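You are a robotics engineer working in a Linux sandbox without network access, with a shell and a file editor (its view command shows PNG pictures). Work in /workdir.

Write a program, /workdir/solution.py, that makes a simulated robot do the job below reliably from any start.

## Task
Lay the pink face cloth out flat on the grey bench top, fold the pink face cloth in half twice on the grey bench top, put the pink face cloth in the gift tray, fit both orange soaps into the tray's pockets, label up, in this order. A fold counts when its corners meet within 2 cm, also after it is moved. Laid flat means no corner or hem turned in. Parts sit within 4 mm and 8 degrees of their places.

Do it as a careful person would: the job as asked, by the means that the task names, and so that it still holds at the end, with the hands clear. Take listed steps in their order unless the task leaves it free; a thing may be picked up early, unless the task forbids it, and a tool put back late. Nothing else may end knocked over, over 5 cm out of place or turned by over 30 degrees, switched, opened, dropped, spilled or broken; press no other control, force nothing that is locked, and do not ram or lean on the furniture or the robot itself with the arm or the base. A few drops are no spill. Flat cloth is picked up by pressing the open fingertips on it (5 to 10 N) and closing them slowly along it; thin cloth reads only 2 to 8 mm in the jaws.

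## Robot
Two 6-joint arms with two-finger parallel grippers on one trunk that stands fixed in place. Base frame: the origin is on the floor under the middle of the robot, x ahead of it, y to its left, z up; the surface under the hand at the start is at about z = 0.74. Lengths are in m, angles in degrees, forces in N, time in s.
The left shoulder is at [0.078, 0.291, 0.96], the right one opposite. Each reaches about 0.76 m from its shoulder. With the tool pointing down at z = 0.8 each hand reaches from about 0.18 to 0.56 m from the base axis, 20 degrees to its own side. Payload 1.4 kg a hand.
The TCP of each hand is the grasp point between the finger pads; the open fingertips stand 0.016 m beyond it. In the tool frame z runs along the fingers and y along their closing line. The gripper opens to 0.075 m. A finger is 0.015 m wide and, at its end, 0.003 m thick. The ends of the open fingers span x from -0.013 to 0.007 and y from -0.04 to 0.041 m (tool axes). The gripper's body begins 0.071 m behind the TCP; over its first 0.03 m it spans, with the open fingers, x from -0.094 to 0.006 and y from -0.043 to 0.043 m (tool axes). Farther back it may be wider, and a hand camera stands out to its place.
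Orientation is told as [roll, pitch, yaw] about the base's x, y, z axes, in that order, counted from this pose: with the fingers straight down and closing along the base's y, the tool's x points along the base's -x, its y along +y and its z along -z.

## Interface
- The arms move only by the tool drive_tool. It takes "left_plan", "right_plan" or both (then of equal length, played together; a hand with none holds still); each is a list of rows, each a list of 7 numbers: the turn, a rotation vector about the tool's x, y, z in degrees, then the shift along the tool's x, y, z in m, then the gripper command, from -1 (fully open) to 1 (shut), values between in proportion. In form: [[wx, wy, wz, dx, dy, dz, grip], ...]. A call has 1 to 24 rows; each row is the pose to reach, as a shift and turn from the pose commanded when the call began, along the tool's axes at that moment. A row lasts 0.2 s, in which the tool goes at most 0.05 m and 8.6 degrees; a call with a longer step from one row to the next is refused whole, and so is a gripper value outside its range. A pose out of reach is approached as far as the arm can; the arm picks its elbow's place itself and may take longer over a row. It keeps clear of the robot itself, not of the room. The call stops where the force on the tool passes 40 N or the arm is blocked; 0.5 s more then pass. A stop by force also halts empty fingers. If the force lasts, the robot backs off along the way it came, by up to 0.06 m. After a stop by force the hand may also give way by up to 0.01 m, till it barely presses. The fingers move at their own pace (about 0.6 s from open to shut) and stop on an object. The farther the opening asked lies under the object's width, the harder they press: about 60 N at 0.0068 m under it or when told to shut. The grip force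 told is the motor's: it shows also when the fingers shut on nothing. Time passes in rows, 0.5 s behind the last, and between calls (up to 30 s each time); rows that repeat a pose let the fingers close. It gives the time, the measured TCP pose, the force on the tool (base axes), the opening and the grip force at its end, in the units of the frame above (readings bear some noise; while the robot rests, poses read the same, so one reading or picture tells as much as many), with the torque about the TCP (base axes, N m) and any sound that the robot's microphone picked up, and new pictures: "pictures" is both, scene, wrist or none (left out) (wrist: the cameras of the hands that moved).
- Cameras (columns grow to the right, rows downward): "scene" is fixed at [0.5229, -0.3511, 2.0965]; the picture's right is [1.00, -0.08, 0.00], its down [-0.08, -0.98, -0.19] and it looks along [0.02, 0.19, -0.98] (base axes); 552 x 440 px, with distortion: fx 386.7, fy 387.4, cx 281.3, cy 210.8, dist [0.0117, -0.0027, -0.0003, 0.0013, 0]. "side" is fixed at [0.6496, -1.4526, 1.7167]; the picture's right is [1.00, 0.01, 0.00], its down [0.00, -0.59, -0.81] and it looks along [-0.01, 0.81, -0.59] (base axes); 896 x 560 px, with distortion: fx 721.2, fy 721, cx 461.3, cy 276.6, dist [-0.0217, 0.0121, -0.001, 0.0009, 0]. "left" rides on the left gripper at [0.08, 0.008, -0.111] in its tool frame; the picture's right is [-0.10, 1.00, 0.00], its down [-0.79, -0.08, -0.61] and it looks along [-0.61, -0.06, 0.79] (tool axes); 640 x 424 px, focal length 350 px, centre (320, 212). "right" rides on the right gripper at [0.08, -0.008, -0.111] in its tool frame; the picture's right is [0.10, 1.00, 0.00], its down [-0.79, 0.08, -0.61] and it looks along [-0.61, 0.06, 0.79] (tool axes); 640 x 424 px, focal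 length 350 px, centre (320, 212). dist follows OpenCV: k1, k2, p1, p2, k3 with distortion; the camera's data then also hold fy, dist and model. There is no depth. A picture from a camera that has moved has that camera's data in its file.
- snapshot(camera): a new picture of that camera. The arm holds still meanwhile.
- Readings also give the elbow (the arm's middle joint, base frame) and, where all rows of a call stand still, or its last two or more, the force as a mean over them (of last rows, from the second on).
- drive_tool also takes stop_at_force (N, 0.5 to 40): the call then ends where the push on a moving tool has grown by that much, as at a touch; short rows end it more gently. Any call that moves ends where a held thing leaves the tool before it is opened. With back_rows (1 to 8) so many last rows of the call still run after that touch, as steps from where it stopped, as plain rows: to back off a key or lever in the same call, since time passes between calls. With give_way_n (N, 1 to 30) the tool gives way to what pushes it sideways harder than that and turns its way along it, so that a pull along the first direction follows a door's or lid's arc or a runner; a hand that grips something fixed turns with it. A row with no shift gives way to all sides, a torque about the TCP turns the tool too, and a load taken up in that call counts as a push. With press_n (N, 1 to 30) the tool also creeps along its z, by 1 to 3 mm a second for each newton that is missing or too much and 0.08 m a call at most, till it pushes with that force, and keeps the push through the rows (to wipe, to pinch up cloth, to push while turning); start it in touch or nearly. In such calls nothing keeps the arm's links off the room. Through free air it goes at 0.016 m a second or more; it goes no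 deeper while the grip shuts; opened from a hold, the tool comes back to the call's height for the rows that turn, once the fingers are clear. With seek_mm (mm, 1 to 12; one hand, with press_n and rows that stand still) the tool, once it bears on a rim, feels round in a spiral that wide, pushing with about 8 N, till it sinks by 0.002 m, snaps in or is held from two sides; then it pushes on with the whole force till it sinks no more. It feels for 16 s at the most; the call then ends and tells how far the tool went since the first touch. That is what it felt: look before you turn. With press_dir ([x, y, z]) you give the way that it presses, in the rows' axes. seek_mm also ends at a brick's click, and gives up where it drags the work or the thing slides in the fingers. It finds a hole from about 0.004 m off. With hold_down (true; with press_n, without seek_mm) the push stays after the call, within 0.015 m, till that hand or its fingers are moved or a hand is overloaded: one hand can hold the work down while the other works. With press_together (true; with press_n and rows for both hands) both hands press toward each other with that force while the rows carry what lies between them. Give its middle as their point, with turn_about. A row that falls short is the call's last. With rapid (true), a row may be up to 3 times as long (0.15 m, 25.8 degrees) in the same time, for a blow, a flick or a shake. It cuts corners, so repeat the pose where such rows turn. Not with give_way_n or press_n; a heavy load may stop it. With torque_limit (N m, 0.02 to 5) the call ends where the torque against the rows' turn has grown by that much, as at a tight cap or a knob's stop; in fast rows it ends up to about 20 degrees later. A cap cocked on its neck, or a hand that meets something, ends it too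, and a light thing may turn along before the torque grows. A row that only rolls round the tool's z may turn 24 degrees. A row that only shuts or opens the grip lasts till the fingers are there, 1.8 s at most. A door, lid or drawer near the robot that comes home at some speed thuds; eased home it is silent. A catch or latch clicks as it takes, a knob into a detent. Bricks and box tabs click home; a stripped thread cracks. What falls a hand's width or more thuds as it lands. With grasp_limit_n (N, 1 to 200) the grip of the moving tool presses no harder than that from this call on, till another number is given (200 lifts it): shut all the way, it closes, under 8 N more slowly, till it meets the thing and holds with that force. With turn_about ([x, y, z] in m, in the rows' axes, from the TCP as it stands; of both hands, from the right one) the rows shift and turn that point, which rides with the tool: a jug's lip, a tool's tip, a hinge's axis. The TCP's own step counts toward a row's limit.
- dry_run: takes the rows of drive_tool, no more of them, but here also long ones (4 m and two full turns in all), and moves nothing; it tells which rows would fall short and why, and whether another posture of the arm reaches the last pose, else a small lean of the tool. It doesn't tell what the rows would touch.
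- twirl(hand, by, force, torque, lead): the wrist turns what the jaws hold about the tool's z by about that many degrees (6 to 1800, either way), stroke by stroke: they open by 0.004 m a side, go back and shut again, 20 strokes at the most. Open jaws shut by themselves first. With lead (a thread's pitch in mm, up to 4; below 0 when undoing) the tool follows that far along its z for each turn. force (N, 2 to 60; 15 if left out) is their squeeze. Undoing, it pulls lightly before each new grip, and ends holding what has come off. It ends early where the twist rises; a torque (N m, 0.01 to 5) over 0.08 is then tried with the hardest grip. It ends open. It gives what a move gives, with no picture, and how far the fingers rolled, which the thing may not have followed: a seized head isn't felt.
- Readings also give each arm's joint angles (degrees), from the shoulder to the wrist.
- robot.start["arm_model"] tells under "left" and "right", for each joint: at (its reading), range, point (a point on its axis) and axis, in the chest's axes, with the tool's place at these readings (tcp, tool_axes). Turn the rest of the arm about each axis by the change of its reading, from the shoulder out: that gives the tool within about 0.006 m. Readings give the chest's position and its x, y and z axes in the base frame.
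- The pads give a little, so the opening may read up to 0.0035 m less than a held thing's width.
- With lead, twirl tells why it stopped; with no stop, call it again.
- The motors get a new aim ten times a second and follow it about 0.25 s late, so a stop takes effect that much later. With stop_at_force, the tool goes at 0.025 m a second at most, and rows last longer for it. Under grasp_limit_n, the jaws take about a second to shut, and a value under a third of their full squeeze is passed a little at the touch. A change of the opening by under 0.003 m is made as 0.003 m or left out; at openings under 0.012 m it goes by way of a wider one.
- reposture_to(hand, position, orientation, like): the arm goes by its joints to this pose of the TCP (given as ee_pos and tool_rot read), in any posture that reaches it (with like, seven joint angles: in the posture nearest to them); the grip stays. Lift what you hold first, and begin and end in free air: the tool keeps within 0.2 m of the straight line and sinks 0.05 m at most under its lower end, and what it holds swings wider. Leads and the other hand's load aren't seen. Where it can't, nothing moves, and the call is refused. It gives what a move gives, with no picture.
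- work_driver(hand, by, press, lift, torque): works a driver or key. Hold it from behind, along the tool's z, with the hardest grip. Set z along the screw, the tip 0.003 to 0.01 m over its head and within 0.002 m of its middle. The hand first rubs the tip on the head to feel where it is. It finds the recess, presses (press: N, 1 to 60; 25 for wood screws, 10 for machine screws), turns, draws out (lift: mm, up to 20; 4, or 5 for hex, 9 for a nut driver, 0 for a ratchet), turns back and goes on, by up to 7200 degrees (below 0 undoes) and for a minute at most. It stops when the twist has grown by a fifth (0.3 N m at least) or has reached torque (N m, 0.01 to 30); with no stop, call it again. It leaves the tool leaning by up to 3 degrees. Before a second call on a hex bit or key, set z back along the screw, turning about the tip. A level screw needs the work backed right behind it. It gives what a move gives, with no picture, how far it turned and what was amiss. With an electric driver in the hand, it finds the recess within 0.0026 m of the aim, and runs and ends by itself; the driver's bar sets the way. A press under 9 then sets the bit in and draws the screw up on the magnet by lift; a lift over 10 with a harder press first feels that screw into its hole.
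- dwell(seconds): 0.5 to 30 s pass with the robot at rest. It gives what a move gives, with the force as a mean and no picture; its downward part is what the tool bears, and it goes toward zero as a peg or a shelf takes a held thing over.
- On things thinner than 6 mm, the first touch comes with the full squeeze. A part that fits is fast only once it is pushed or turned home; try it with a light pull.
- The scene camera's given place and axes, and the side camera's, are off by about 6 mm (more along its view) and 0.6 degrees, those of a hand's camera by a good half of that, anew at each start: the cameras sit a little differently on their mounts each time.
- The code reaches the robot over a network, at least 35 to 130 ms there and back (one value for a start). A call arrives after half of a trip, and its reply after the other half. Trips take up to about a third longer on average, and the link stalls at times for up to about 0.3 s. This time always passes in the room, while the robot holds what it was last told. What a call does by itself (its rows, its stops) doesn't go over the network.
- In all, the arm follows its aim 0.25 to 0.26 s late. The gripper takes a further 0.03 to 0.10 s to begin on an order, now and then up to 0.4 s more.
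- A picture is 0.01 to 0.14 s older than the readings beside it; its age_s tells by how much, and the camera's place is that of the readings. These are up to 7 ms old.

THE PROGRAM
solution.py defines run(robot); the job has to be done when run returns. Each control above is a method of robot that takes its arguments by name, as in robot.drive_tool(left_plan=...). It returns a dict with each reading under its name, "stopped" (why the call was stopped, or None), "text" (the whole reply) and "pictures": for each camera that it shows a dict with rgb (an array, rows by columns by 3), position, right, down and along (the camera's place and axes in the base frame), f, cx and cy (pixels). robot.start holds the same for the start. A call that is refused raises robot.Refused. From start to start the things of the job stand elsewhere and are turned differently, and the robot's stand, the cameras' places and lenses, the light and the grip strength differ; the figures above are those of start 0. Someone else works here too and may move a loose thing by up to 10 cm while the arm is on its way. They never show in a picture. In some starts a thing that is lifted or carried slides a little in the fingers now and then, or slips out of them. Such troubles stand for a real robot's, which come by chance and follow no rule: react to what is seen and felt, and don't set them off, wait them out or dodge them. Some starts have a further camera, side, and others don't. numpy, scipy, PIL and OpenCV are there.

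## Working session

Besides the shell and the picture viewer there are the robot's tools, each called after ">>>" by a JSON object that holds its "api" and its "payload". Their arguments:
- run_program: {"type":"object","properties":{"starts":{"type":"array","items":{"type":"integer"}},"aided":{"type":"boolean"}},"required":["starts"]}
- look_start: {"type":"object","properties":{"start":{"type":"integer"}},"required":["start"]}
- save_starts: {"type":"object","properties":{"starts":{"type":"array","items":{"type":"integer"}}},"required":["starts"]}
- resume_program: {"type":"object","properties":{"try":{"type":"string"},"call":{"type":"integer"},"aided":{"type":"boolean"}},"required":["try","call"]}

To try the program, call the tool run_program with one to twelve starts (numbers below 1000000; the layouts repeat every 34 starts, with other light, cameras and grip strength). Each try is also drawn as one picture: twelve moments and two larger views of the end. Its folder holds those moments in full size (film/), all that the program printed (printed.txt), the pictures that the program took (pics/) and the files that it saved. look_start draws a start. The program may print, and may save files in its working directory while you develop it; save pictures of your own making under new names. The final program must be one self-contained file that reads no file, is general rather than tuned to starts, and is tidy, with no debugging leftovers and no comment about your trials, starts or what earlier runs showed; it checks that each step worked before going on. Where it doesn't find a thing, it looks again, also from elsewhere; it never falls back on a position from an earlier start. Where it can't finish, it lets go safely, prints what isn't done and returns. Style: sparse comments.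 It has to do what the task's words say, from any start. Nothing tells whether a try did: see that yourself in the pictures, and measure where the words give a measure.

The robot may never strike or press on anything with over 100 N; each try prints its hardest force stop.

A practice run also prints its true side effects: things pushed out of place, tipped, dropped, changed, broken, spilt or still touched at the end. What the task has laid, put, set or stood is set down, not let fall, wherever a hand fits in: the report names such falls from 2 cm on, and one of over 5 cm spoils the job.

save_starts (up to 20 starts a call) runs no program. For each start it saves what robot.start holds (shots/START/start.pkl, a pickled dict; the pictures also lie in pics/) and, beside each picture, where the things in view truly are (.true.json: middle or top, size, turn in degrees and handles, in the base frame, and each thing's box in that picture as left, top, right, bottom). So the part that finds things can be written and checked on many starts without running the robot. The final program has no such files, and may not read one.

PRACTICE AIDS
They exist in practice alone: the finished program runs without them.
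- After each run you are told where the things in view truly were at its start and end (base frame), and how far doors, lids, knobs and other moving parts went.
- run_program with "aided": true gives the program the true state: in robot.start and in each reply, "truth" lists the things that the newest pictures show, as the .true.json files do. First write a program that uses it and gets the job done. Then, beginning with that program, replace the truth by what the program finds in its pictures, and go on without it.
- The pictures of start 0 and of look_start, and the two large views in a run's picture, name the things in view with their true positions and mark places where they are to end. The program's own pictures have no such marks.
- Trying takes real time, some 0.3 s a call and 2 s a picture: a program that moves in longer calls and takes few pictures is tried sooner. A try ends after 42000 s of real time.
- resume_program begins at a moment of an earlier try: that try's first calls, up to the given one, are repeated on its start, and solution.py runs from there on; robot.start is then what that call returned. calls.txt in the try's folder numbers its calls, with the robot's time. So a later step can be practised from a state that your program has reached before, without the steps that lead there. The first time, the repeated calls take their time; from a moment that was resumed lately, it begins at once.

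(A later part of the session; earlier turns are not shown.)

```bash
cd /workdir && cat src/d_things.py src/f_soap.py
```

```text
# ---------------------------------------------------------------- the tray and the soaps

# The tray's frame lies at the middle of its rim, x toward the pockets; a soap's at its centre, x lengthwise.
TRAY = np.array([0.134, 0.103, 0.032])
WALL, DIVIDER = 0.006, 0.069
BED, HALF_BED = np.array([-0.031, 0, -0.027]), 0.097
POCKETS = np.array([[0.1, 0.0462, -0.003], [0.1, -0.0462, -0.003]])
LIP, POCKET_DEPTH = np.array([0.022, 0.0277, 0]), 0.008
SOAP, ROUND, BAND = np.array([0.026, 0.02, 0.01]), 0.0018, 0.0143
CUBE = np.array([[x, y, z] for x in (1, -1) for y in (1, -1) for z in (1, -1)])
BRIGHT, WARM, WOODEN = np.array([[0.4, 0.4, 0.4], [1, 0, -1], [1, 1, -1]])


def level_pose(xy, z, yaw):
    return np.array([xy[0], xy[1], z]), rz(math.radians(yaw))


def points_of(pose, points):
    return pose[0] + np.asarray(points, float) @ pose[1].T


def within(frame, pose):
    """A pose as told in another's frame."""
    return frame[1].T @ (pose[0] - frame[0]), frame[1].T @ pose[1]


def carried(frame, pose):
    return frame[0] + frame[1] @ pose[0], frame[1] @ pose[1]


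def tray_edges():
    """Edges as (start, end, the way across them, the colour that is lost on crossing)."""
    x, y = TRAY[:2] - WALL / 2
    bars = [((-x, y, 0), (x, y, 0)), ((x, y, 0), (x, -y, 0)), ((x, -y, 0), (-x, -y, 0)),
            ((-x, -y, 0), (-x, y, 0)), ((DIVIDER, y, 0), (DIVIDER, -y, 0))]
    edges = []
    for a, b in np.array(bars):
        run = unit(b - a) * WALL
        for out in (np.cross(run, UP), np.cross(UP, run)):
            edges.append((a + run + out / 2, b - run + out / 2, out, WOODEN))
    for pocket, side in itertools.product(POCKETS, ((1, 0, 0), (-1, 0, 0), (0, 1, 0), (0, -1, 0))):
        middle, run = pocket + side * LIP, 0.9 * np.cross(side, UP) * LIP
        edges.append((middle - run, middle + run, -np.array(side), BRIGHT))
    return edges


def soap_edges(eye):
    """The edges of a soap that are seen from `eye`, a point in its frame."""
    x, y, z = np.eye(3)
    core, edges = SOAP - ROUND, []
    faces = [s * axis for axis in (z, y, x) for s in (1, -1)]
    shown = [face @ eye > abs(face) @ SOAP + 0.05 * norm(eye) for face in faces]
    for i, face in enumerate(faces):
        for j, other in enumerate(faces):
            if not shown[i] or face @ other or shown[j] and i > 0:
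                continue
            run, axis = np.cross(face, other), (face + other) * core
            out = unit(face + other) if shown[j] else unit(np.cross(run, eye - axis))
            middle, end = axis + ROUND * out * np.sign(out @ (face + other)), abs(run) @ core
            spans = [(-end, -BAND - 0.001), (BAND + 0.001, end)] if run @ x else [(-end, end)]
            if shown[j]:
                spans = [(0.002 - BAND, BAND - 0.002)] if run @ x else spans
            edges += [(middle + a * run, middle + b * run, other, BRIGHT if shown[j] else WARM) for a, b in spans]
        if shown[i] and not face @ x:
            run = np.cross(face, x) * core
            edges += [(face * SOAP + s * BAND * x - run, face * SOAP + s * BAND * x + run, -s * x, WARM)
                      for s in (1, -1)]
    return edges


def fit_edges(view, edges, pose, doubt, step, blurs):
    """Pull a pose, known to `doubt` (shifts, turns), onto the picture's edges: (share of them found, pose)."""
    rows = [(a + f * (b - a), unit(b - a), unit(out), colour) for a, b, out, colour in edges
            for f in np.linspace(0, 1, int(norm(b - a) / step) + 2)]
    points, tangents, outs, colours = map(np.array, zip(*rows))
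    image = cv2.GaussianBlur(view.rgb / view.grey.astype(np.float32), (0, 0), 0.7)
    prior = np.diag(1 / np.r_[doubt[:3], np.radians(doubt[3:])] ** 2)
    x = np.zeros(6)

    def moved(x):
        return pose[0] + x[:3], turn_of(x[3:]) @ pose[1]

    def project(x, offset=0):
        return view.pixels(points_of(moved(x), points + offset))

    def drops(at, normal, offsets):
        uv = (at[:, None] + offsets[:, None] * normal[:, None]).astype(np.float32)
        gap = (1.2 * normal[:, None]).astype(np.float32)
        before, after = (cv2.remap(image, uv + s * gap, None, cv2.INTER_LINEAR) for s in (-1, 1))
        seen = np.minimum(*(cv2.remap(view.seen, uv + 2 * s * gap, None, cv2.INTER_NEAREST) for s in (-1, 1)))
        return np.maximum(((before - after) * colours[:, None]).sum(-1), 0) * seen, seen

    for blur in blurs:
        at = project(x)
        normal = (project(x, 1e-3 * tangents) - at)[:, ::-1] * [1, -1]
        normal *= np.sign((normal * (project(x, 1e-3 * outs) - at)).sum(1, keepdims=True))
        normal /= np.linalg.norm(normal, axis=1, keepdims=True) + 1e-9
        offsets = np.arange(-2 * blur - 1, 2 * blur + 1.1, 0.5)
        pull = drops(at, normal, offsets)[0] ** 3 * np.exp(-0.5 * (offsets / blur) ** 2)
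        shift = pull @ offsets / (pull.sum(1) + 1e-9)
        weight = np.minimum(np.cbrt(pull.max(1)) / 0.15, 1) ** 2 / (blur ** 2 + 2 * shift ** 2) / 4
        J = np.stack([((project(x + d) - at) * normal).sum(1) / 1e-4 for d in 1e-4 * np.eye(6)], 1)
        x += np.linalg.solve(J.T * weight @ J + prior, J.T @ (weight * shift) * 1.3 - prior @ x)
    drop, seen = drops(project(x), normal, np.zeros(1))
    return float(np.minimum(drop / 0.12, 1).sum() / max(seen.sum(), 0.25 * len(seen))), moved(x)


def fit_tray(view, pose, doubt, blurs=(8, 6, 5, 4, 3, 3, 2, 2, 1.5, 1.5, 1.5)):
    return fit_edges(view, tray_edges(), pose, doubt, 0.003, blurs)


def fit_soap(view, pose, doubt, blurs=(8, 6, 5, 4, 3, 3, 2, 2)):
    for stage in (blurs, (2, 1.5, 1.5, 1.5)):
        edges = soap_edges(pose[1].T @ (view.at - pose[0]))
        if not edges:
            return 0.0, pose
        score, pose = fit_edges(view, edges, pose, doubt, 0.0012, stage)
    return score, pose


def best_of(fits):
    return max(fits, key=lambda fit: fit[0])


def rough_tray(view, low, high, yaws):
    """The place and yaw, but for a half turn, at which the tray's outline best fits the wood in view."""
    patch = Patch(view, low, high, 0.004, BENCH + 0.02)
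    wood, (a, b) = (2 * patch.wood() - 1) * patch.seen * (1 - patch.pink()), TRAY[:2]
    margin = [(s * (a + 0.02), 0, 0.015, b) for s in (1, -1)] + [(0, s * (b + 0.02), a, 0.015) for s in (1, -1)]
    scores = np.array([patch.mean_over(wood, yaw, (0, 0, a, b)) - 0.5 * patch.mean_over(wood, yaw, *margin)
                       for yaw in yaws])
    k, row, column = np.unravel_index(scores.argmax(), scores.shape)
    DBG['rough'] = round(float(scores.max()), 2)  #DEV
    return (patch.xy[row, column], yaws[k]) if scores.max() > 0.2 else None


def find_tray(view, least=0.35):
    """The tray's pose in a fixed camera's picture, or None."""
    rough = rough_tray(view, (0.05, -0.85), (1.0, 0.75), np.arange(0, 180, 5))
    if rough is None:
        return None
    score, pose = best_of(fit_tray(view, level_pose(rough[0], BENCH + TRAY[2], rough[1] + flip),
                                   (0.02, 0.02, 0.005, 0.3, 0.3, 5), (4, 3, 3, 2, 2, 1.5, 1.5))
                          for flip in (0, 180))
    DBG['tray'] = DBG['rough'], score  #DEV
    return pose if score > least else None


def sight_tray(view, guess, least=0.62):
    """The tray's full pose in a hand camera's picture, or None."""
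    doubt = (0.02, 0.02, 0.012, 4, 4, 5)
    fits = [fit_tray(view, guess, doubt)]
    if fits[0][0] < 0.85:
        rough = rough_tray(view, guess[0][:2] - 0.3, guess[0][:2] + 0.3,
                           bearing(guess[1][:, 0]) + np.arange(-30, 31, 5))
        for dx, dy in [(0, 0), (1, 0), (-1, 0), (0, 1), (0, -1), (1, 1), (1, -1), (-1, 1), (-1, -1)] if rough else []:
            start = level_pose(rough[0] + 0.011 * np.array([dx, dy]), BENCH + TRAY[2], rough[1])
            fits.append(fit_tray(view, start, doubt, (14, 12, 10, 8, 8, 6, 6, 5, 4, 3, 3, 2, 2, 1.5, 1.5)))
    score, pose = best_of(fits)
    DBG['tray'] = [round(f[0], 2) for f in fits]  #DEV
    return pose if score > least else None


def sight_soap(view, guess, spread=0.008):
    """The full pose of a soap that lies about at `guess`, or None."""
    doubt = (0.01, 0.01, 0.008, 4, 4, 10)
    offsets = [(0, 0, 0), (1, 0, 0), (-1, 0, 0), (0, 1, 0), (0, -1, 0), (0, 0, 1), (0, 0, -1)]
    fits = [fit_soap(view, (guess[0] + spread * np.array(offset), guess[1]), doubt) for offset in offsets]
    score, pose = best_of(fits)
    DBG['soap'] = [round(f[0], 2) for f in fits]  #DEV
    return pose if score > 0.6 else None


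def find_soaps(view, low=(0.1, -0.7), high=(0.78, 0.6), z=BENCH + 0.014):
    """Rough poses of the soaps that lie label up, the clearest first."""
    patch = Patch(view, low, high, 0.002, z + SOAP[2])
    orange = ramp(patch.red + patch.yellow, 0, 0.9) * patch.seen
    green = ramp(patch.red, 0, -0.4) * (patch.yellow > -0.02) * patch.seen
    middle, half, yaws, scores = (SOAP[0] + BAND) / 2, (SOAP[0] - BAND) / 2, np.arange(0, 180, 10), []
    for yaw in yaws:
        ends = np.minimum(*(patch.mean_over(orange, yaw, (s * middle, 0, half, SOAP[1])) for s in (1, -1)))
        band = patch.mean_over(orange, yaw, (0, 0, BAND - 0.003, SOAP[1]))
        stripe = np.maximum(*(patch.mean_over(green, yaw, (0, s * 0.015, 0.012, 0.005)) for s in (1, -1)))
        scores.append(np.maximum(ends - band, 0) * (0.25 + ramp(stripe, 0.02, 0.3)))
    scores = np.array(scores)
    best, found = scores.max(0), []
    while best.max() > max(0.08, 0.25 * scores.max()) and len(found) < 2:
        spot = np.unravel_index(best.argmax(), best.shape)
        DBG.setdefault('soaps', []).append(round(float(best.max()), 2))  #DEV
        found.append(level_pose(patch.xy[spot], z, yaws[scores[:, spot[0], spot[1]].argmax()]))
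        best[np.linalg.norm(patch.xy - patch.xy[spot], axis=2) < 0.055] = 0
    DBG.setdefault('soaps', []).append(round(float(best.max()), 2))  #DEV
    return found


DBG = {}  #DEV

# ---------------------------------------------------------------- the soaps

def seat_of(tray, pocket, flip=0, lift=0.0):
    """The pose of a soap in a pocket, or `lift` above that."""
    return carried(tray, (POCKETS[pocket] + UP * (SOAP[2] - POCKET_DEPTH + lift), rz(math.radians(90 + flip))))


def hand_for(soap, held):
    """The hand's pose that puts a soap, `held` so in its frame, at a pose."""
    R = soap[1] @ held[1].T
    return soap[0] - R @ held[0], R


def misfit(soap, tray, pocket):
    """How a soap lies off its seat: the shift in the tray's axes, the yaw and the tilt."""
    p, R = within(seat_of(tray, pocket), soap)
    return p, wrap(bearing(R[:, 0]), 180), math.degrees(math.acos(min(R[2, 2], 1)))


class Soaps:
    def __init__(self, rig):
        self.rig = rig
        self.seated = set()

    def is_placed(self, soap, tray):
        return any(norm(misfit(soap, tray, k)[0][:2]) < 0.04 for k in self.seated)

    def survey(self):
        tray = self.rig.search(find_tray, 'the tray')
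        soaps = self.rig.search(lambda view: [s for s in find_soaps(view) if not self.is_placed(s, tray)], 'a soap')
        log('SURVEY', NOW[0], tray[0], round(bearing(tray[1][:, 0])), [s[0] for s in soaps], DBG); DBG.clear()  #DEV
        return tray, soaps

    def plan(self, soap, tray):
        """Hand, hold, pocket and flip with which the hand reaches both the soap and its seat."""
        def strain(hand, p, R):
            out = np.r_[unit(p[:2] - base_of(hand)[:2]), 0]
            if not reaches(hand, p, R):
                return math.inf
            return 5 * sum(not reaches(hand, p + k * out + z * UP, R)
                           for k, z in ((-0.01, -0.01), (-0.025, 0), (0.015, 0.02), (0.03, 0.04)))

        plans = []
        for hand, yaw, pitch in itertools.product(HANDS, (90, -90, 0, 180), range(-36, 41, 4)):
            R = tool(yaw, pitch)
            held = within((-TIP * R[:, 2] + 0.009 * abs(R[2, 0]) * UP, R), (np.zeros(3), np.eye(3)))
            cost = 0.6 * abs(pitch) + 6 * (yaw % 180 == 0) + strain(hand, *hand_for(soap, held))
            for pocket, flip in itertools.product({0, 1} - self.seated, (0, 180)) if cost < math.inf else ():
                plans.append((cost + strain(hand, *hand_for(seat_of(tray, pocket, flip), held)),
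                              hand, held, pocket, flip))
        plans = [p for p in plans if p[0] < math.inf]
        return min(plans, key=lambda p: p[0])[1:] if plans else None

    def reach(self, hand, soap, held, lift=0.0):
        p, R = hand_for(soap, held)
        end = tips(p, R)
        return leaning(hand, end[:2], end[2] - BENCH + lift, R)

    def bring(self, hand, pose, step=0.012, within=0.001):
        """Go to a pose with care and take a picture there."""
        done = self.rig.move({hand: [(*pose, None)]}, step=step, hold=1)
        self.rig.settle([hand], within, 3)
        self.rig.stay([hand], pictures='wrist')
        dev_show(self.rig, hand, 'bring')  #DEV
        return done

    def look_for(self, hand, soap, tray):
        """The soap nearest to where one is expected, as the hand's camera sees it, or None."""
        view, xy = self.rig.hand_view(hand), soap[0][:2]
        rough = sorted(find_soaps(view, xy - 0.17, xy + 0.17, soap[0][2]), key=lambda s: norm(s[0] - soap[0]))
        for guess in rough + [soap]:
            found = sight_soap(view, guess)
            log('  soap', guess[0], DBG, None if found is None else dev_pose(found)); DBG.clear()  #DEV
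            if found is not None and not self.is_placed(found, tray):
                flip = 180 * (found[1][:, 0] @ soap[1][:, 0] < 0)
                return found[0], found[1] @ rz(math.radians(flip))
        return None

    def take(self, hand, soap, held, tray):
        """Grip a soap and lift it; returns how it then lies in the hand and where it lay, or None."""
        rig = self.rig
        size = 2 * abs(held[1][1]) @ SOAP
        rig.travel({hand: self.reach(hand, soap, held, 0.11)}, size + 0.018,
                   then={hand: [(*self.reach(hand, soap, held, 0.075), None)]}, hold=1, pictures='wrist')
        for look in range(4):
            seen = self.look_for(hand, soap, tray)
            if seen is None:
                return None
            soap, moved = seen, norm(seen[0] - soap[0])
            if look and moved < 0.008:
                break
            self.bring(hand, self.reach(hand, soap, held, 0.06 if moved > 0.06 else 0.026), 0.02, 0.002)
        self.bring(hand, self.reach(hand, soap, held), 0.008, 0.002)
        log('  at soap', dev_pose(within(rig.pose(hand), sight_soap(rig.hand_view(hand), soap) or soap)), 'want', dev_pose(held), DBG); DBG.clear()  #DEV
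        rig.grip([hand], 0.0, hold=3, grasp_limit_n=20)
        dev_show(rig, hand, 'grip')  #DEV
        if abs(rig.width(hand) - size) > 0.006:
            return None
        rig.move({hand: [(*self.reach(hand, soap, held, 0.056), None)]}, step=0.014, hold=1, pictures='wrist')
        held = self.in_hand(hand, rig.hand_view(hand), held)
        return held and (held, soap)

    def in_hand(self, hand, view, held):
        """How the soap now lies in the hand; None if it is gone."""
        if self.rig.width(hand) < 0.03:
            return None
        pose = self.rig.pose(hand)
        seen = sight_soap(view, carried(pose, held), 0.005)
        log('  held', None if seen is None else dev_pose(within(pose, seen)), DBG); DBG.clear()  #DEV
        return held if seen is None else within(pose, seen)

    def take_stock(self, hand, held, tray):
        """How the soap lies in the hand and where the tray is, by the last picture; None if either is lost."""
        view = self.rig.hand_view(hand)
        held = self.in_hand(hand, view, held)
        if held is None:
            return None
        view.hide(points_of(carried(self.rig.pose(hand), held), CUBE * (SOAP + 0.001)))
        tray = sight_tray(view, tray)
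        log('  tray', None if tray is None else dev_pose(tray), DBG); DBG.clear()  #DEV
        return tray and (held, tray)

    def set_in(self, hand, held, tray, pocket, flip):
        """Steer the held soap over the pocket by sight and circle it in; returns the tray's pose, or None."""
        rig = self.rig

        def at(xy, height):
            p, R = seat_of(tray, pocket, flip, POCKET_DEPTH + height)
            return self.reach(hand, (p + np.r_[xy, 0], R), held)

        if not rig.travel({hand: at((0, 0), 0.037)}, hold=1, pictures='wrist'):
            return None
        looks, pushes, pushed = 0, 0, False
        while pushes < 6 and looks < 8:
            stock = self.take_stock(hand, held, tray)
            if stock is None:
                return None
            held, tray = stock
            soap = carried(rig.pose(hand), held)
            off, yaw, tilt = misfit(soap, tray, pocket)
            log(f'  MISFIT {off * 1000} {yaw:.1f} {tilt:.1f} | {dev_misfit()}')  #DEV
            bias = 0.002 * bool(pushes) * heading(120 * pushes)
            looks += 1
            if pushed and off[2] < POCKET_DEPTH - 0.0028 and abs(off[:2]).max() < 0.0035:
                rig.grip([hand], rig.width(hand) + 0.009, hold=2)
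                rig.move({hand: [(*self.reach(hand, soap, held, 0.035), None)]}, step=0.01, hold=1, pictures='wrist')
                return tray
            if pushed:
                rig.move({hand: [(*at(bias, 0.012), None)]}, step=0.01)
                looks, pushes, pushed = 0, pushes + 1, False
            elif (off[2] < POCKET_DEPTH + 0.01 and abs(yaw) < 2 + 0.5 * looks
                  and norm(soap[0][:2] - seat_of(tray, pocket)[0][:2] - bias) < 0.001 + 0.0004 * looks):
                radii = np.array([0, 2, 3, 4, 4, 5, 5, 6, 6, 7, 7, 7, 6, 5, 4, 2, 0]) / 1000
                rig.move({hand: [(*at(bias + r * heading(51 * k), -0.003 - 0.0005 * k), None)
                                 for k, r in enumerate(radii)]}, step=0.007, hold=1, pictures='wrist')
                dev_show(rig, hand, 'lower')  #DEV
                looks, pushed = 0, True
                continue
            self.bring(hand, at(bias, 0.02 if norm(off[:2]) > 0.015 else 0.006))
        return None

    def put_back(self, hand, held, soap):
        rig = self.rig
        rig.rise([hand], 0.09)
        rig.travel({hand: self.reach(hand, soap, held, 0.05)})
        rig.move({hand: [(*self.reach(hand, soap, held, -0.002), None)]}, step=0.01, hold=1)
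        rig.grip([hand], rig.width(hand) + 0.015, hold=2)

    def is_seated(self, hand, tray, pocket):
        view = self.rig.hand_view(hand)
        soap, tray = sight_soap(view, seat_of(tray, pocket), 0.004), sight_tray(view, tray)
        if soap is None or tray is None:
            log('  SEATED?', DBG); DBG.clear()  #DEV
            return False
        off, yaw, tilt = misfit(soap, tray, pocket)
        log(f'  SEATED {off * 1000} {yaw:.1f} {tilt:.1f} | {dev_misfit()}', DBG); DBG.clear()  #DEV
        return abs(off[:2]).max() < 0.004 and off[2] < 0.0025 and abs(yaw) < 6 and tilt < 10

    def move_one(self, soap, tray, hand, held, pocket, flip):
        log('PLAN', hand, dev_pose(held), pocket, flip)  #DEV
        taken = self.take(hand, soap, held, tray)
        if taken:
            tray = self.set_in(hand, taken[0], tray, pocket, flip)
            if tray and self.is_seated(hand, tray, pocket):
                self.seated.add(pocket)
            elif self.rig.width(hand) > 0.03 and self.rig.squeeze(hand) > 3:
                self.put_back(hand, *taken)

    def fill(self):
        for _ in range(8):
            tray, soaps = self.survey()
            for soap in soaps:
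                plan = self.plan(soap, tray)
                if plan:
                    self.move_one(soap, tray, *plan)
                    break
            if len(self.seated) == 2:
                return
        raise Failed(f'{2 - len(self.seated)} of the soaps not seated')
```

```bash
cd /workdir && cat ld.py r14.py r17.py; cat fake.py | head -60
```

```text
import re,glob,sys,json,numpy as np,cv2
G={}
exec(''.join(open(f'/workdir/src/{n}.py').read() for n in ('a_base','b_vision','c_rig','d_things','e_cloth')),G); G['log']=lambda *a:None
globals().update({k:v for k,v in G.items() if not k.startswith('__')})
np.set_printoptions(precision=2,suppress=True,linewidth=200)
def pic(f):
    c=json.load(open(f[:-4]+'.json')); c['rgb']=cv2.imread(f)[...,::-1]; return c
def scene(f):
    view=View(pic(f)); ahead=[[0.3,-0.3,BENCH],[0.75,-0.3,BENCH],[0.75,0.35,BENCH],[0.3,0.35,BENCH]]
    view.balance(cv2.fillConvexPoly(np.zeros_like(view.seen),view.pixels(ahead).astype(np.int32),1)>0); return view
nums=lambda s:[np.array(eval(x),float) for x in re.findall(r'\[[^\[\]]*\]',s)]
def dirs(rs): return sorted(sum([glob.glob(f'/workdir/runs/{r}_start*') for r in rs],[]))
def looks(d):
    L=open(d+'/log.txt').read().split('\n'); ks=[i for i,l in enumerate(L) if l.startswith('LOOK')]
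    return L,list(zip(ks,sorted(glob.glob(d+'/pics/*_scene.png'))[1:]))
def fold_pics(d,tag='FOLD1',hand='left'):
    """for each fold: log segment, and the wrist pictures between the scene pictures round it"""
    L,lk=looks(d); out=[]
    for (i,f),(j,g) in zip(lk,lk[1:]):
        if any(s.startswith(tag) for s in L[i:j]):
            a,b=[int(x.split('/')[-1][:3]) for x in (f,g)]
            out.append((L[i:j+2],[p for p in sorted(glob.glob(d+f'/pics/*_{hand}.png')) if a<int(p.split('/')[-1][:3])<b],f,g))
    return out
def hand_pose(c,hand):
    g=SIGN[hand]; A=np.array([[-0.10*g,1,0],[-.79,-.08*g,-.61],[-.61,-.06*g,.79]]); u,_,vt=np.linalg.svd(A); A=u@vt
    R=View(c).axes.T@A
    return np.array(c['position'])-R@[0.08,0.008*g,-0.111],R
def wrist(f,hand,width,mount=np.zeros(3)):
    c=pic(f); p,R=hand_pose(c,hand); v=View(c); v.at=v.at+R@mount; v.hide_gripper(p,R,width); v.balance(); return v,p,R
def mount_of(fs,hand,width):
    ms=[]
    for f in fs:
        c=pic(f); m=View(c).mount_error(*hand_pose(c,hand),width)
        if m is not None: ms.append(m)
    return np.median(ms,0) if ms else np.zeros(3)
from ld import *
from scipy.spatial.transform import Rotation as Rot
def tip_of(l):
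    p=np.array(re.search(r'p=\[([^\]]*)\]',l).group(1).split(),float); r=np.array(re.search(r'rot=\[([^\]]*)\]',l).group(1).split(),float)
    return tips(p,Rot.from_euler('xyz',r,degrees=True).as_matrix()@DOWN)
R=[]
for d in dirs(sys.argv[1:]):
    fp=fold_pics(d,'FOLD2','left')
    if not fp: continue
    seg,ps,f0,f1=fp[-1]
    if not seg[-1].startswith('ST fold2 B[') : continue
    B,C,D=nums(seg[-1])[:3]
    if abs(B).max()>40: continue
    q=find_cloth(scene(f0)).quad(); q=np.roll(q,-int(np.argmin((q+np.roll(q,-1,0))[:,0])),0)
    u=unit(q[2]+q[3]-q[0]-q[1]); v=unit(q[0]+q[3]-q[1]-q[2]); n=-left_of(unit(q[0]-q[1])); nf=-left_of(unit(q[3]-q[2]))
    oc=np.array(eval(seg[0].split('oc=')[1]))[:,:2]; k=np.argsort(oc@v); nt=-left_of(unit(oc[k[2:]].mean(0)-oc[k[:2]].mean(0)))
    p0=tip_of([l for l in seg if l.strip().startswith('pinch')][0]); cs=[l for l in seg if l.strip().startswith('carry')]
    p1=tip_of(cs[-3]); dp=(p1-p0)[:2]*1000
    sg=[l for l in seg if l.strip().startswith('sight')]
    sh=[np.array(re.findall(r'\[([^\]]*)\]',l)[0].split(),float)+np.array(re.findall(r'\[([^\]]*)\]',l)[1].split(),float) for l in sg]
    m=(C[1]+D[1]-B[1])/2
    row=[m,dp@n,dp@nf,dp@nt,(sh[-1]-sh[-5])@u,(sh[-2]-sh[-5])@u,(sh[-4]-sh[-5])@u,B[1],D[1]-C[1]]
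    R.append(row); print(d[-12:],np.round(row))
R=np.array(R); np.save('v/r14.npy',R)
print('m',R[:,0].mean(),R[:,0].std())
for k,nm in ((1,'near'),(2,'far'),(3,'true')): y=R[:,0]+R[:,k]; print(nm,y.mean(),y.std(),np.polyfit(R[:,k],R[:,0],1))
for cols in ([1],[1,4],[1,5],[1,4,6],[1,7,8],[3,4],[2,4],[1,2,4]):
    X=np.c_[R[:,cols],np.ones(len(R))]; b=np.linalg.lstsq(X,R[:,0],rcond=None)[0]; print(cols,b,(R[:,0]-X@b).std())
from ld import *
R=[]
for d in dirs(sys.argv[1:]):
    fp=fold_pics(d,'FOLD1','left')
    if not fp: continue
    seg,ps,f0,f1=fp[0]
    if 'B-A' not in seg[-1]: continue
    (gr,orr),(gl,ol)=nums(seg[-1])[:2]
    if abs(gr)>40: continue
    row=[(ol+orr)/2,gl-gr]
    for l in [l for l in seg if l.startswith('TR')][-2:]:
        t=nums(l); row+=[(t[1][1]-t[2][1]+t[5][1]-t[6][1])/2,t[1][0]-t[2][0]-t[5][0]+t[6][0],t[2][0]-t[6][0],t[1][1]-t[5][1]]
    R.append(row); print(d[-12:],np.round(row))
R=np.array(R); print(R.mean(0),R.std(0))
for k in (0,1):
  for cols in ([2],[6],[2,3],[6,7],[6,7,8],[6,7,8,9]):
    X=np.c_[R[:,cols],np.ones(len(R))]; b=np.linalg.lstsq(X,R[:,k],rcond=None)[0]; print(k,cols,b,(R[:,k]-X@b).std().round(1))
# dry check: kinematic robot with a painted flat cloth
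import pickle,json,sys,numpy as np,cv2
G={}; exec(open('solution.py').read(),G); globals().update({k:v for k,v in G.items() if not k.startswith('__')})
import os
SEQ=eval(os.environ.get('SEQ','[0,1,2,3,4]'))
class Fake:
    class Refused(Exception): pass
    def __init__(s,n):
        s.start=pickle.load(open(f'shots/{n}/start.pkl','rb')); s.start['truth']=json.load(open(f'shots/{n}/pics/000_scene.true.json'))['things']; s.st=dict(s.start); s.looks=0
        s.polys=[None,[(.54,.28),(.30,.27),(.29,.02),(.46,.04),(.53,.15)],[(.575,.283),(.31,.283),(.31,.018),(.575,.018)],[(.47,.283),(.335,.283),(.335,.018),(.47,.018)],[(.47,.15),(.335,.15),(.335,.018),(.47,.018)],[(.415,.128),(.28,.128),(.28,-.008),(.415,-.008)]]
        v=View(s.start['pictures']['scene']); v.balance(); o=find_cloth(v); s.polys[0]=o.points; t=find_tray(v); G['find_tray']=lambda view,*a:t; s.polys.append(points_of(t,BED+np.array([[1,1,0],[-1,1,0],[-1,-1,0],[1,-1,0]])*0.068)[:,:2])
    def paint(s,cam):
        cam=dict(cam); im=np.full(cam['rgb'].shape,150,np.uint8); P=np.array(s.polys[SEQ[min(max(s.looks-1,0),len(SEQ)-1)]]); P=np.vstack([np.linspace(a,b,30) for a,b in zip(P,np.roll(P,-1,0))])
        cv2.fillPoly(im,[np.clip(View(cam).pixels(np.c_[P,np.full(len(P),0.743)]),-5000,5000).astype(np.int32)],(220,160,162)); cam['rgb']=im; return cam
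    def drive_tool(s,**k):
        s.st=dict(s.st); s.st['text']=''; s.st['pictures']={}
        for h in('left','right'):
            if h+'_plan' in k:
                rows=np.array(k[h+'_plan']); assert len(rows)<=24
                assert np.linalg.norm(np.diff(np.vstack([np.zeros(3),rows[:,3:6]]),axis=0),axis=1).max()<=(0.15 if k.get("rapid") else 0.05)
                R=Rot.from_euler('xyz',s.st[h+'_tool_rot'],degrees=True).as_matrix()@DOWN; r=rows[-1]
                p=np.array(s.st[h+'_ee_pos'])+R@r[3:6]; R=R@Rot.from_rotvec(r[:3],degrees=True).as_matrix()
                s.st[h+'_ee_pos']=list(p); s.st[h+'_tool_rot']=list(Rot.from_matrix(R@DOWN).as_euler('xyz',degrees=True))
                s.st[h+'_width']=max(float(os.environ.get("W",0.008)),(1-r[6])/2*SPAN); s.st[h+'_finger_force']=50*(r[6]>0.9)
                if k.get('pictures'):
                    g=SIGN[h]; A=np.array([[-0.10*g,1,0],[-.79,-.08*g,-.61],[-.61,-.06*g,.79]])@R.T
                    s.st['pictures'][h]=s.paint(dict(s.start['pictures'][h],position=p+R@[0.08,0.008*g,-0.111],right=A[0],down=A[1],along=A[2]))
        s.st['time_s']+=0.2*len(rows)+0.6
        return s.st
    def reposture_to(s,hand,position,orientation):
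        s.st=dict(s.st); s.st[hand+'_ee_pos']=position; s.st[hand+'_tool_rot']=orientation; return s.st
    def dry_run(s,**k):
        assert all(len(v)<=24 for v in k.values()); return dict(text='every row is in reach')
    def snapshot(s,camera):
        s.looks+=camera=='scene'; return dict(truth=s.start['truth'],text='',pictures={camera:s.paint(s.start['pictures'][camera])})
for n in map(int,sys.argv[1:]):
    f=Fake(n); G['run'](f); print(n,f.st['time_s'])
```

```bash
cd /workdir && for d in runs/046_start*; do echo $d; grep -E '^ST (fold1|fold2|stow)|SPAN' $d/log.txt | cut -c1-150; done; cat runs/046_start122/log.txt | sed -n '/FOLD1/,/STOW/p' | cut -c1-220
```

```text
runs/046_start104
  SPAN [np.float64(130.4), np.float64(143.2)] 0.1375
  SPAN [np.float64(132.8), np.float64(141.6)] 0.1364
  SPAN [np.float64(124.0), np.float64(130.4)] 0.129
ST fold1 B-A[-2, -14] C-D[7, -17] z [3, 11, 16, 5] A [471, 4] D [483, 262] top 25 t=123
ST fold2 B-A[-13, 2] C-D[-12, -7] z [3, 11, 11, 3] A [38, -471] D [302, -467] top 23 t=149
  SPAN [np.float64(136.8)] 0.139
  SPAN [np.float64(134.2)] 0.135
ST fold2 B[-12, 1] C[-14, 10] D[-1, 18] max=20 z [3, 10, 20, 25] A [47, -479] top 46 t=189
ST stow B[-11, -3] C[-9, -1] D[5, 0] max=16 z [8, 10, 18, 29] A [-149, -654] top 47 t=237
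runs/046_start106
  SPAN [np.float64(128.0), np.float64(141.5)] 0.1375
  SPAN [np.float64(128.8), np.float64(142.6)] 0.1364
  SPAN [np.float64(124.7), np.float64(137.1)] 0.129
ST fold1 B-A[-11, -14] C-D[6, -18] z [3, 7, 12, 3] A [466, -37] D [494, 225] top 24 t=118
ST fold2 B-A[-13, 9] C-D[-13, -8] z [3, 8, 11, 3] A [9, -468] D [274, -467] top 23 t=142
  SPAN [np.float64(138.4)] 0.139
  SPAN [np.float64(137.6)] 0.135
ST fold2 B[-12, 10] C[-10, 16] D[0, 18] max=19 z [3, 8, 26, 26] A [29, -469] top 46 t=181
ST stow B[-16, -11] C[-13, -12] D[-1, -11] max=19 z [8, 8, 28, 27] A [-404, -474] top 47 t=221
runs/046_start107
  SPAN [np.float64(137.5), np.float64(141.3)] 0.1375
  SPAN [np.float64(142.0), np.float64(138.3)] 0.1364
  SPAN [np.float64(131.0), np.float64(127.7)] 0.129
ST fold1 B-A[5, -2] C-D[-11, -5] z [3, 9, 19, 3] A [471, -15] D [431, 245] top 22 t=151
  SPAN [np.float64(140.8)] 0.139
  SPAN [np.float64(137.3)] 0.135
ST fold2 B[-1, -5] C[1, -15] D[25, -21] max=32 z [3, 8, 17, 27] A [-79, -467] top 38 t=197
ST stow B[-7, -6] C[-6, -15] D[11, -30] max=32 z [8, 8, 13, 26] A [-41, -625] top 47 t=246
runs/046_start108
  SPAN [np.float64(140.6), np.float64(146.1)] 0.1375
  SPAN [np.float64(146.2), np.float64(139.6)] 0.1364
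  SPAN [np.float64(135.4), np.float64(126.0)] 0.129
ST fold1 B-A[0, -7] C-D[-6, -9] z [3, 14, 17, 4] A [477, 29] D [429, 285] top 23 t=120
  SPAN [np.float64(139.0)] 0.139
  SPAN [np.float64(138.3)] 0.135
ST fold2 B[-5, 0] C[-3, -3] D[14, -7] max=21 z [3, 9, 21, 26] A [-23, -475] top 39 t=158
ST stow B[-1, -3] C[0, -4] D[14, -13] max=19 z [8, 13, 28, 30] A [-332, -503] top 47 t=207
runs/046_start110
  SPAN [np.float64(141.1), np.float64(140.4)] 0.1375
  SPAN [np.float64(138.7), np.float64(137.9)] 0.1364
  SPAN [np.float64(129.9), np.float64(126.3)] 0.129
ST fold1 B-A[1, -7] C-D[-1, -9] z [3, 13, 16, 4] A [476, -7] D [461, 259] top 24 t=129
  SPAN [np.float64(136.5)] 0.139
  SPAN [np.float64(135.7)] 0.135
ST fold2 B[-7, -1] C[-5, 2] D[11, -5] max=18 z [3, 9, 22, 25] A [-11, -466] top 40 t=168
ST stow B[2, -3] C[0, 2] D[17, -9] max=20 z [8, 13, 22, 25] A [-246, -614] top 47 t=217
runs/046_start112
  SPAN [np.float64(131.6), np.float64(145.0)] 0.1375
  SPAN [np.float64(132.1), np.float64(143.5)] 0.1364
  SPAN [np.float64(130.2), np.float64(133.6)] 0.129
ST fold1 B-A[-10, -11] C-D[-5, -12] z [3, 14, 17, 3] A [458, 13] D [462, 270] top 25 t=158
  SPAN [np.float64(135.2)] 0.139
  SPAN [np.float64(133.7)] 0.135
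ST fold2 B[-8, 9] C[-9, 12] D[4, 6] max=15 z [3, 10, 21, 24] A [41, -451] top 44 t=196
ST stow B[-8, 5] C[-9, 6] D[7, -6] max=20 z [8, 12, 27, 32] A [242, -640] top 49 t=245
runs/046_start113
  SPAN [np.float64(131.2), np.float64(140.8)] 0.1375
  SPAN [np.float64(133.6), np.float64(144.0)] 0.1364
  SPAN [np.float64(128.8), np.float64(128.8)] 0.129
ST fold1 B-A[-9, -12] C-D[-2, -11] z [3, 16, 18, 3] A [474, 27] D [457, 287] top 23 t=112
  SPAN [np.float64(135.9)] 0.139
  SPAN [np.float64(134.9)] 0.135
ST fold2 B[-11, 7] C[-8, 17] D[5, 17] max=19 z [3, 12, 25, 24] A [21, -483] top 43 t=149
ST stow B[-3, -1] C[-8, 8] D[5, 1] max=16 z [8, 12, 35, 38] A [-477, -447] top 49 t=191
runs/046_start115
  SPAN [np.float64(133.6), np.float64(145.5)] 0.1375
  SPAN [np.float64(133.1), np.float64(144.7)] 0.1364
  SPAN [np.float64(129.1), np.float64(137.2)] 0.129
ST fold1 B-A[-10, -18] C-D[-2, -17] z [3, 13, 17, 3] A [483, 28] D [476, 291] top 27 t=148
  SPAN [np.float64(133.7)] 0.139
  SPAN [np.float64(132.8)] 0.135
ST fold2 B[-16, 8] C[-10, 11] D[14, 11] max=30 z [3, 7, 16, 21] A [49, -484] top 40 t=186
ST stow B[-11, 8] C[-16, 8] D[21, -10] max=41 z [8, 11, 36, 33] A [-280, -548] top 51 t=228
runs/046_start119
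  SPAN [np.float64(131.3), np.float64(146.1)] 0.1375
  SPAN [np.float64(133.1), np.float64(141.9)] 0.1364
  SPAN [np.float64(127.2), np.float64(130.4)] 0.129
ST fold1 B-A[-3, -11] C-D[-12, -6] z [3, 13, 11, 3] A [505, 15] D [478, 273] top 24 t=121
  SPAN [np.float64(135.1)] 0.139
  SPAN [np.float64(134.1)] 0.135
ST fold2 B[-8, 3] C[-7, 8] D[8, -1] max=17 z [3, 9, 22, 22] A [-1, -496] top 41 t=164
ST stow B[-22, -2] C[-24, -7] D[-12, -20] max=25 z [13, 24, 49, 41] A [-370, -575] top 65 t=211
runs/046_start121
  SPAN [np.float64(132.9), np.float64(146.2)] 0.1375
  SPAN [np.float64(132.1), np.float64(145.4)] 0.1364
  SPAN [np.float64(130.3), np.float64(131.7)] 0.129
ST fold1 B-A[-7, -12] C-D[0, -16] z [4, 14, 10, 3] A [438, 54] D [435, 317] top 20 t=147
  SPAN [np.float64(135.8)] 0.139
  SPAN [np.float64(133.2)] 0.135
ST fold2 B[-12, 6] C[0, 3] D[1, 7] max=14 z [3, 9, 18, 24] A [67, -435] top 36 t=188
ST stow B[-9, 7] C[7, 3] D[9, 4] max=18 z [8, 20, 26, 31] A [-156, -605] top 54 t=231
runs/046_start122
  SPAN [np.float64(133.9), np.float64(138.2)] 0.1375
  SPAN [np.float64(135.7), np.float64(143.0)] 0.1364
  SPAN [np.float64(130.0), np.float64(126.9)] 0.129
ST fold1 B-A[-3, -10] C-D[-6, -22] z [3, 15, 15, 3] A [480, 11] D [458, 274] top 26 t=121
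  SPAN [np.float64(136.2)] 0.139
  SPAN [np.float64(135.0)] 0.135
ST fold2 B[-9, 4] C[-8, 14] D[5, 11] max=16 z [3, 10, 22, 23] A [-5, -487] top 41 t=162
ST stow B[0, -5] C[-2, 1] D[13, -7] max=17 z [8, 12, 31, 34] A [-376, -490] top 50 t=204
runs/046_start123
  SPAN [np.float64(142.5), np.float64(147.4)] 0.1375
  SPAN [np.float64(131.1), np.float64(142.2)] 0.1364
  SPAN [np.float64(125.3), np.float64(135.4)] 0.129
ST fold1 B-A[-8, -18] C-D[5, -20] z [3, 14, 18, 3] A [452, 22] D [456, 282] top 24 t=123
ST fold2 B-A[-18, 6] C-D[-16, -11] z [3, 14, 14, 3] A [90, -445] D [353, -415] top 23 t=148
  SPAN [np.float64(142.6)] 0.139
  SPAN [np.float64(137.8)] 0.135
ST fold2 B[-17, 6] C[-8, 2] D[-6, 18] max=19 z [3, 10, 18, 23] A [86, -447] top 41 t=188
ST stow B[6, -14] C[6, -17] D[10, -7] max=18 z [8, 12, 24, 34] A [-174, -601] top 52 t=231
FOLD1
  sight left [-4. -3.] [  6. -15.] 0.97
  sight right [4. 4.] [2. 1.] 0.98
  sight left [-1.  0.] [  2. -18.] 0.97
  sight right [ 0. -1.] [6. 5.] 0.97
  touch   t=85 l p=[0.322 0.252 0.762] e=[-4.   0.4  0.8] rot=[ 12. -14. -92.] F=[-1.  2. 12.] w=0.0478 ff=0.1
  touch   t=85 r p=[0.328 0.042 0.764] e=[-6.2 -6.6  3.2] rot=[-11. -16.  94.] F=[ 1.  0. 10.] w=0.0478 ff=0.0
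  touch   t=88 l p=[0.329 0.253 0.76 ] e=[-0.2  1.6  2.5] rot=[ -3. -14. -88.] F=[ 0. -1. 10.] w=0.0476 ff=0.0
  touch   t=88 r p=[0.341 0.049 0.763] e=[3.6 0.5 5.7] rot=[  2. -18.  90.] F=[-0. -0.  9.] w=0.0478 ff=0.0
  sight left [1. 5.] [  1. -18.] 0.97
  gauge l in=-1.5 side=-3.2 level=1.7
  sight right [-1. -5.] [6. 4.] 0.97
  gauge r in=4.8 side=5.2 level=4.8
  LEVEL l layers=1 bench=2.0 step=1.3 trim=-3.2
  LEVEL r layers=1 bench=4.6 step=2.3 trim=-2.0
  pinch   t=92 l p=[0.341 0.254 0.758] e=[-8.3 -0.1  1.9] rot=[  6. -14. -90.] F=[-7.  1. 14.] w=0.0039 ff=55.2
  pinch   t=92 r p=[0.356 0.051 0.762] e=[-6.2  1.9  6. ] rot=[ -8. -18.  93.] F=[-7. -6. 11.] w=0.0052 ff=8.4
BITE left 34 -25 0.0039
BITE right 41 28 0.0052
  carry   t=94 l p=[0.319 0.253 0.902] e=[ 6.5 -0.1  1.9] rot=[  2. -14. -90.] F=[-1.  2. -4.] w=0.0036 ff=55.6
  carry   t=94 r p=[0.327 0.052 0.898] e=[ 1.8  3.3 -2.1] rot=[ -0. -18.  91.] F=[-1. -1. -4.] w=0.0052 ff=8.8
  carry   t=96 l p=[0.323 0.243 0.816] e=[ 3.9 -2.1  0. ] rot=[  1. -14. -89.] F=[ 0. -1.  3.] w=0.0036 ff=55.0
  carry   t=96 r p=[0.337 0.031 0.819] e=[-0.4  3.6  0.4] rot=[ -0. -19.  91.] F=[-2.  0.  4.] w=0.0052 ff=8.3
  sight left [-8. -3.] [  2. -13.] 0.96
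  sight right [14. 13.] [ 6. -1.] 0.91
TR lay L tip [330, 232, 60] C [325, 260, 62] D [458, 274, 3] sh [-6, -16] | R tip [338, 30, 63] B [329, -6, 60] A [475, 7, 3] sh [20, 5] top 74
  carry   t=100 l p=[0.364 0.242 0.823] e=[ 2.  -1.6 -0.6] rot=[  0. -14. -89.] F=[-6. -1.  1.] w=0.0036 ff=54.8
  carry   t=100 r p=[0.404 0.036 0.829] e=[2.1 1.2 2.1] rot=[ -0. -18.  91.] F=[-9. -8. -1.] w=0.0052 ff=8.4
  sight left [-1.  0.] [ -6. -16.] 0.96
  sight right [-2. -1.] [20.  5.] 0.94
  SPAN [np.float64(133.9), np.float64(138.2)] 0.1375
TR lay L tip [371, 231, 68] C [365, 258, 70] D [458, 274, 3] sh [-7, -16] | R tip [405, 33, 73] B [396, -2, 70] A [476, 7, 3] sh [18, 3] top 83
  carry   t=102 l p=[0.364 0.242 0.824] e=[ 3.8 -1.7 -0.2] rot=[  0. -14. -89.] F=[ 4. -2.  0.] w=0.0036 ff=55.8
  carry   t=102 r p=[0.401 0.034 0.825] e=[ 1.   0.7 -1.2] rot=[  0. -18.  91.] F=[8. 7. 0.] w=0.0052 ff=8.5
  sight left [ 1. -1.] [ -7. -16.] 0.96
  sight right [0. 2.] [18.  4.] 0.94
  SPAN [np.float64(135.7), np.float64(143.0)] 0.1364
TR lay L tip [371, 231, 68] C [366, 258, 70] D [458, 274, 3] sh [-6, -16] | R tip [402, 32, 69] B [393, -3, 65] A [476, 7, 3] sh [18, 5] top 80
  carry   t=104 l p=[0.395 0.242 0.796] e=[ 2.4 -1.8 -0.1] rot=[  1. -14. -89.] F=[-7.  0.  1.] w=0.0036 ff=55.1
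  carry   t=104 r p=[0.433 0.038 0.8  ] e=[2.1 1.7 1.9] rot=[ -1. -18.  91.] F=[-11.  -7.   0.] w=0.0052 ff=8.5
  sight left [-3.  1.] [ -6. -17.] 0.95
  sight right [-2. -6.] [18.  5.] 0.95
  SPAN [np.float64(130.0), np.float64(126.9)] 0.129
TR lay L tip [402, 232, 41] C [397, 260, 43] D [458, 274, 3] sh [-9, -15] | R tip [432, 34, 44] B [424, -1, 41] A [477, 7, 3] sh [16, -1] top 54
  carry   t=109 l p=[0.405 0.244 0.77 ] e=[ 1.1 -0.6  2.2] rot=[  0. -14. -89.] F=[-7. -1.  4.] w=0.0036 ff=55.0
  carry   t=109 r p=[0.442 0.036 0.773] e=[-1.1  5.1  3. ] rot=[  0. -19.  91.] F=[-10.  -6.   2.] w=0.0052 ff=8.4
  carry   t=110 l p=[0.406 0.244 0.767] e=[ 1.6 -0.5  3. ] rot=[  0. -14. -89.] F=[-5. -1.  5.] w=0.0036 ff=55.2
  carry   t=110 r p=[0.445 0.037 0.773] e=[1.4 6.7 7. ] rot=[ -0. -19.  91.] F=[-1.  1.  4.] w=0.0052 ff=8.9
  carry   t=113 l p=[0.418 0.244 0.772] e=[-0.3 -0.7  2.4] rot=[ 18. -14. -93.] F=[-6.  0.  5.] w=0.046 ff=0.0
  carry   t=113 r p=[0.457 0.034 0.775] e=[-0.5  3.3  2.7] rot=[-18. -18.  97.] F=[-10.  -7.   2.] w=0.0463 ff=0.4
  carry   t=115 l p=[0.45  0.246 0.818] e=[1.4 0.  0.9] rot=[ 18. -13. -93.] F=[-0. -1. -4.] w=0.046 ff=0.1
  carry   t=115 r p=[0.491 0.036 0.825] e=[3.1 3.9 5.1] rot=[-19. -18.  97.] F=[-6. -2. -1.] w=0.0463 ff=0.1
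LOOK t=121/239 area=0.52 angles=[105, 94, 85, 100] open=0.52 top=0.766 oc=[[0.45, 0.283, 0.743], [0.445, 0.261, 0.755], [0.477, 0.01, 0.755], [0.48, 0.02, 0.743]]
ST fold1 B-A[-3, -10] C-D[-6, -22] z [3, 15, 15, 3] A [480, 11] D [458, 274] top 26 t=121
FOLD2
  sight left [-6. -2.] [  2. -13.] 0.98
  sight left [0. 1.] [ -4. -15.] 0.96
  touch   t=130 l p=[0.395 0.271 0.761] e=[-1.   2.6 -1.9] rot=[-14.  -0.   5.] F=[ 1. -1.  6.] w=0.0528 ff=0.0
  touch   t=133 l p=[0.397 0.265 0.759] e=[ 1.1 -0.5  1.5] rot=[-1. -0.  5.] F=[1. 1. 7.] w=0.053 ff=0.0
  sight left [-4. -2.] [ -4. -14.] 0.95
  gauge l in=-0.9 side=1.3 level=3.6
  LEVEL l layers=2 bench=-0.8 step=4.4 trim=-2.8
  pinch   t=137 l p=[0.396 0.254 0.757] e=[-2.7 10.1  0.3] rot=[-17.  -0.   6.] F=[-0.  3. 12.] w=0.007 ff=24.8
  carry   t=138 l p=[0.399 0.244 0.779] e=[ 0.   4.  -1.1] rot=[-18.  -0.   5.] F=[-1.  1. -4.] w=0.0065 ff=22.5
  carry   t=140 l p=[0.41  0.149 0.853] e=[ 0.  -1.2  1.7] rot=[-1. -0.  4.] F=[-9.  4. -0.] w=0.0065 ff=21.8
  carry   t=142 l p=[0.415 0.103 0.854] e=[-1.6 -0.4  1.5] rot=[-0.  0.  5.] F=[-10.   6.  -0.] w=0.0065 ff=21.6
  sight left [ 0. 14.] [ -4. -16.] 0.99
TR lay L tip [422, 58, 98] C [467, 59, 116] D [465, 82, 98] sh [-4, -1] | R tip [164, -548, 172] B [477, -32, 13] A [481, -24, 3] sh [5, -2] top 125
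  carry   t=144 l p=[0.423 0.076 0.828] e=[ 1.9 -1.6  1.2] rot=[-1. -0.  5.] F=[-11.   6.   0.] w=0.0065 ff=21.9
  sight left [ 1. -2.] [-4. -2.] 0.99
  SPAN [np.float64(136.2)] 0.139
TR lay L tip [428, 30, 72] C [472, 32, 89] D [470, 56, 72] sh [-3, -3] | R tip [164, -548, 172] B [477, -32, 13] A [481, -24, 3] sh [5, -2] top 101
  carry   t=147 l p=[0.424 0.069 0.811] e=[ 1.7 -0.6  1.8] rot=[-1. -0.  5.] F=[-9.  6.  0.] w=0.0065 ff=21.7
  sight left [-1.  1.] [-3. -4.] 0.97
  SPAN [np.float64(135.0)] 0.135
TR lay L tip [425, 23, 53] C [471, 24, 71] D [470, 48, 52] sh [-4, -2] | R tip [164, -548, 172] B [477, -32, 13] A [481, -24, 3] sh [5, -2] top 82
  carry   t=151 l p=[0.421 0.057 0.777] e=[-1.2 -0.9  0.1] rot=[0. 0. 5.] F=[-8.  4.  4.] w=0.0065 ff=22.6
  carry   t=152 l p=[0.421 0.057 0.773] e=[-1.  -1.1  3.9] rot=[0. 0. 5.] F=[ 1. -2.  4.] w=0.0065 ff=21.4
  carry   t=155 l p=[0.42  0.043 0.778] e=[-3.5  1.9  1.7] rot=[-17.   0.   5.] F=[-9.  4.  3.] w=0.0525 ff=0.2
  carry   t=157 l p=[0.423 0.041 0.822] e=[-1.  -0.1 -1.9] rot=[-17.  -0.   5.] F=[-1.  1. -4.] w=0.0525 ff=0.0
LOOK t=162/320 area=0.27 angles=[98, 93, 93, 97] open=0.27 top=0.781 oc=[[0.475, 0.04, 0.763], [0.473, 0.027, 0.762], [0.483, 0.027, 0.75], [0.486, 0.036, 0.743]]
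ST fold2 B[-9, 4] C[-8, 14] D[5, 11] max=16 z [3, 10, 22, 23] A [-5, -487] top 41 t=162
STOW
```

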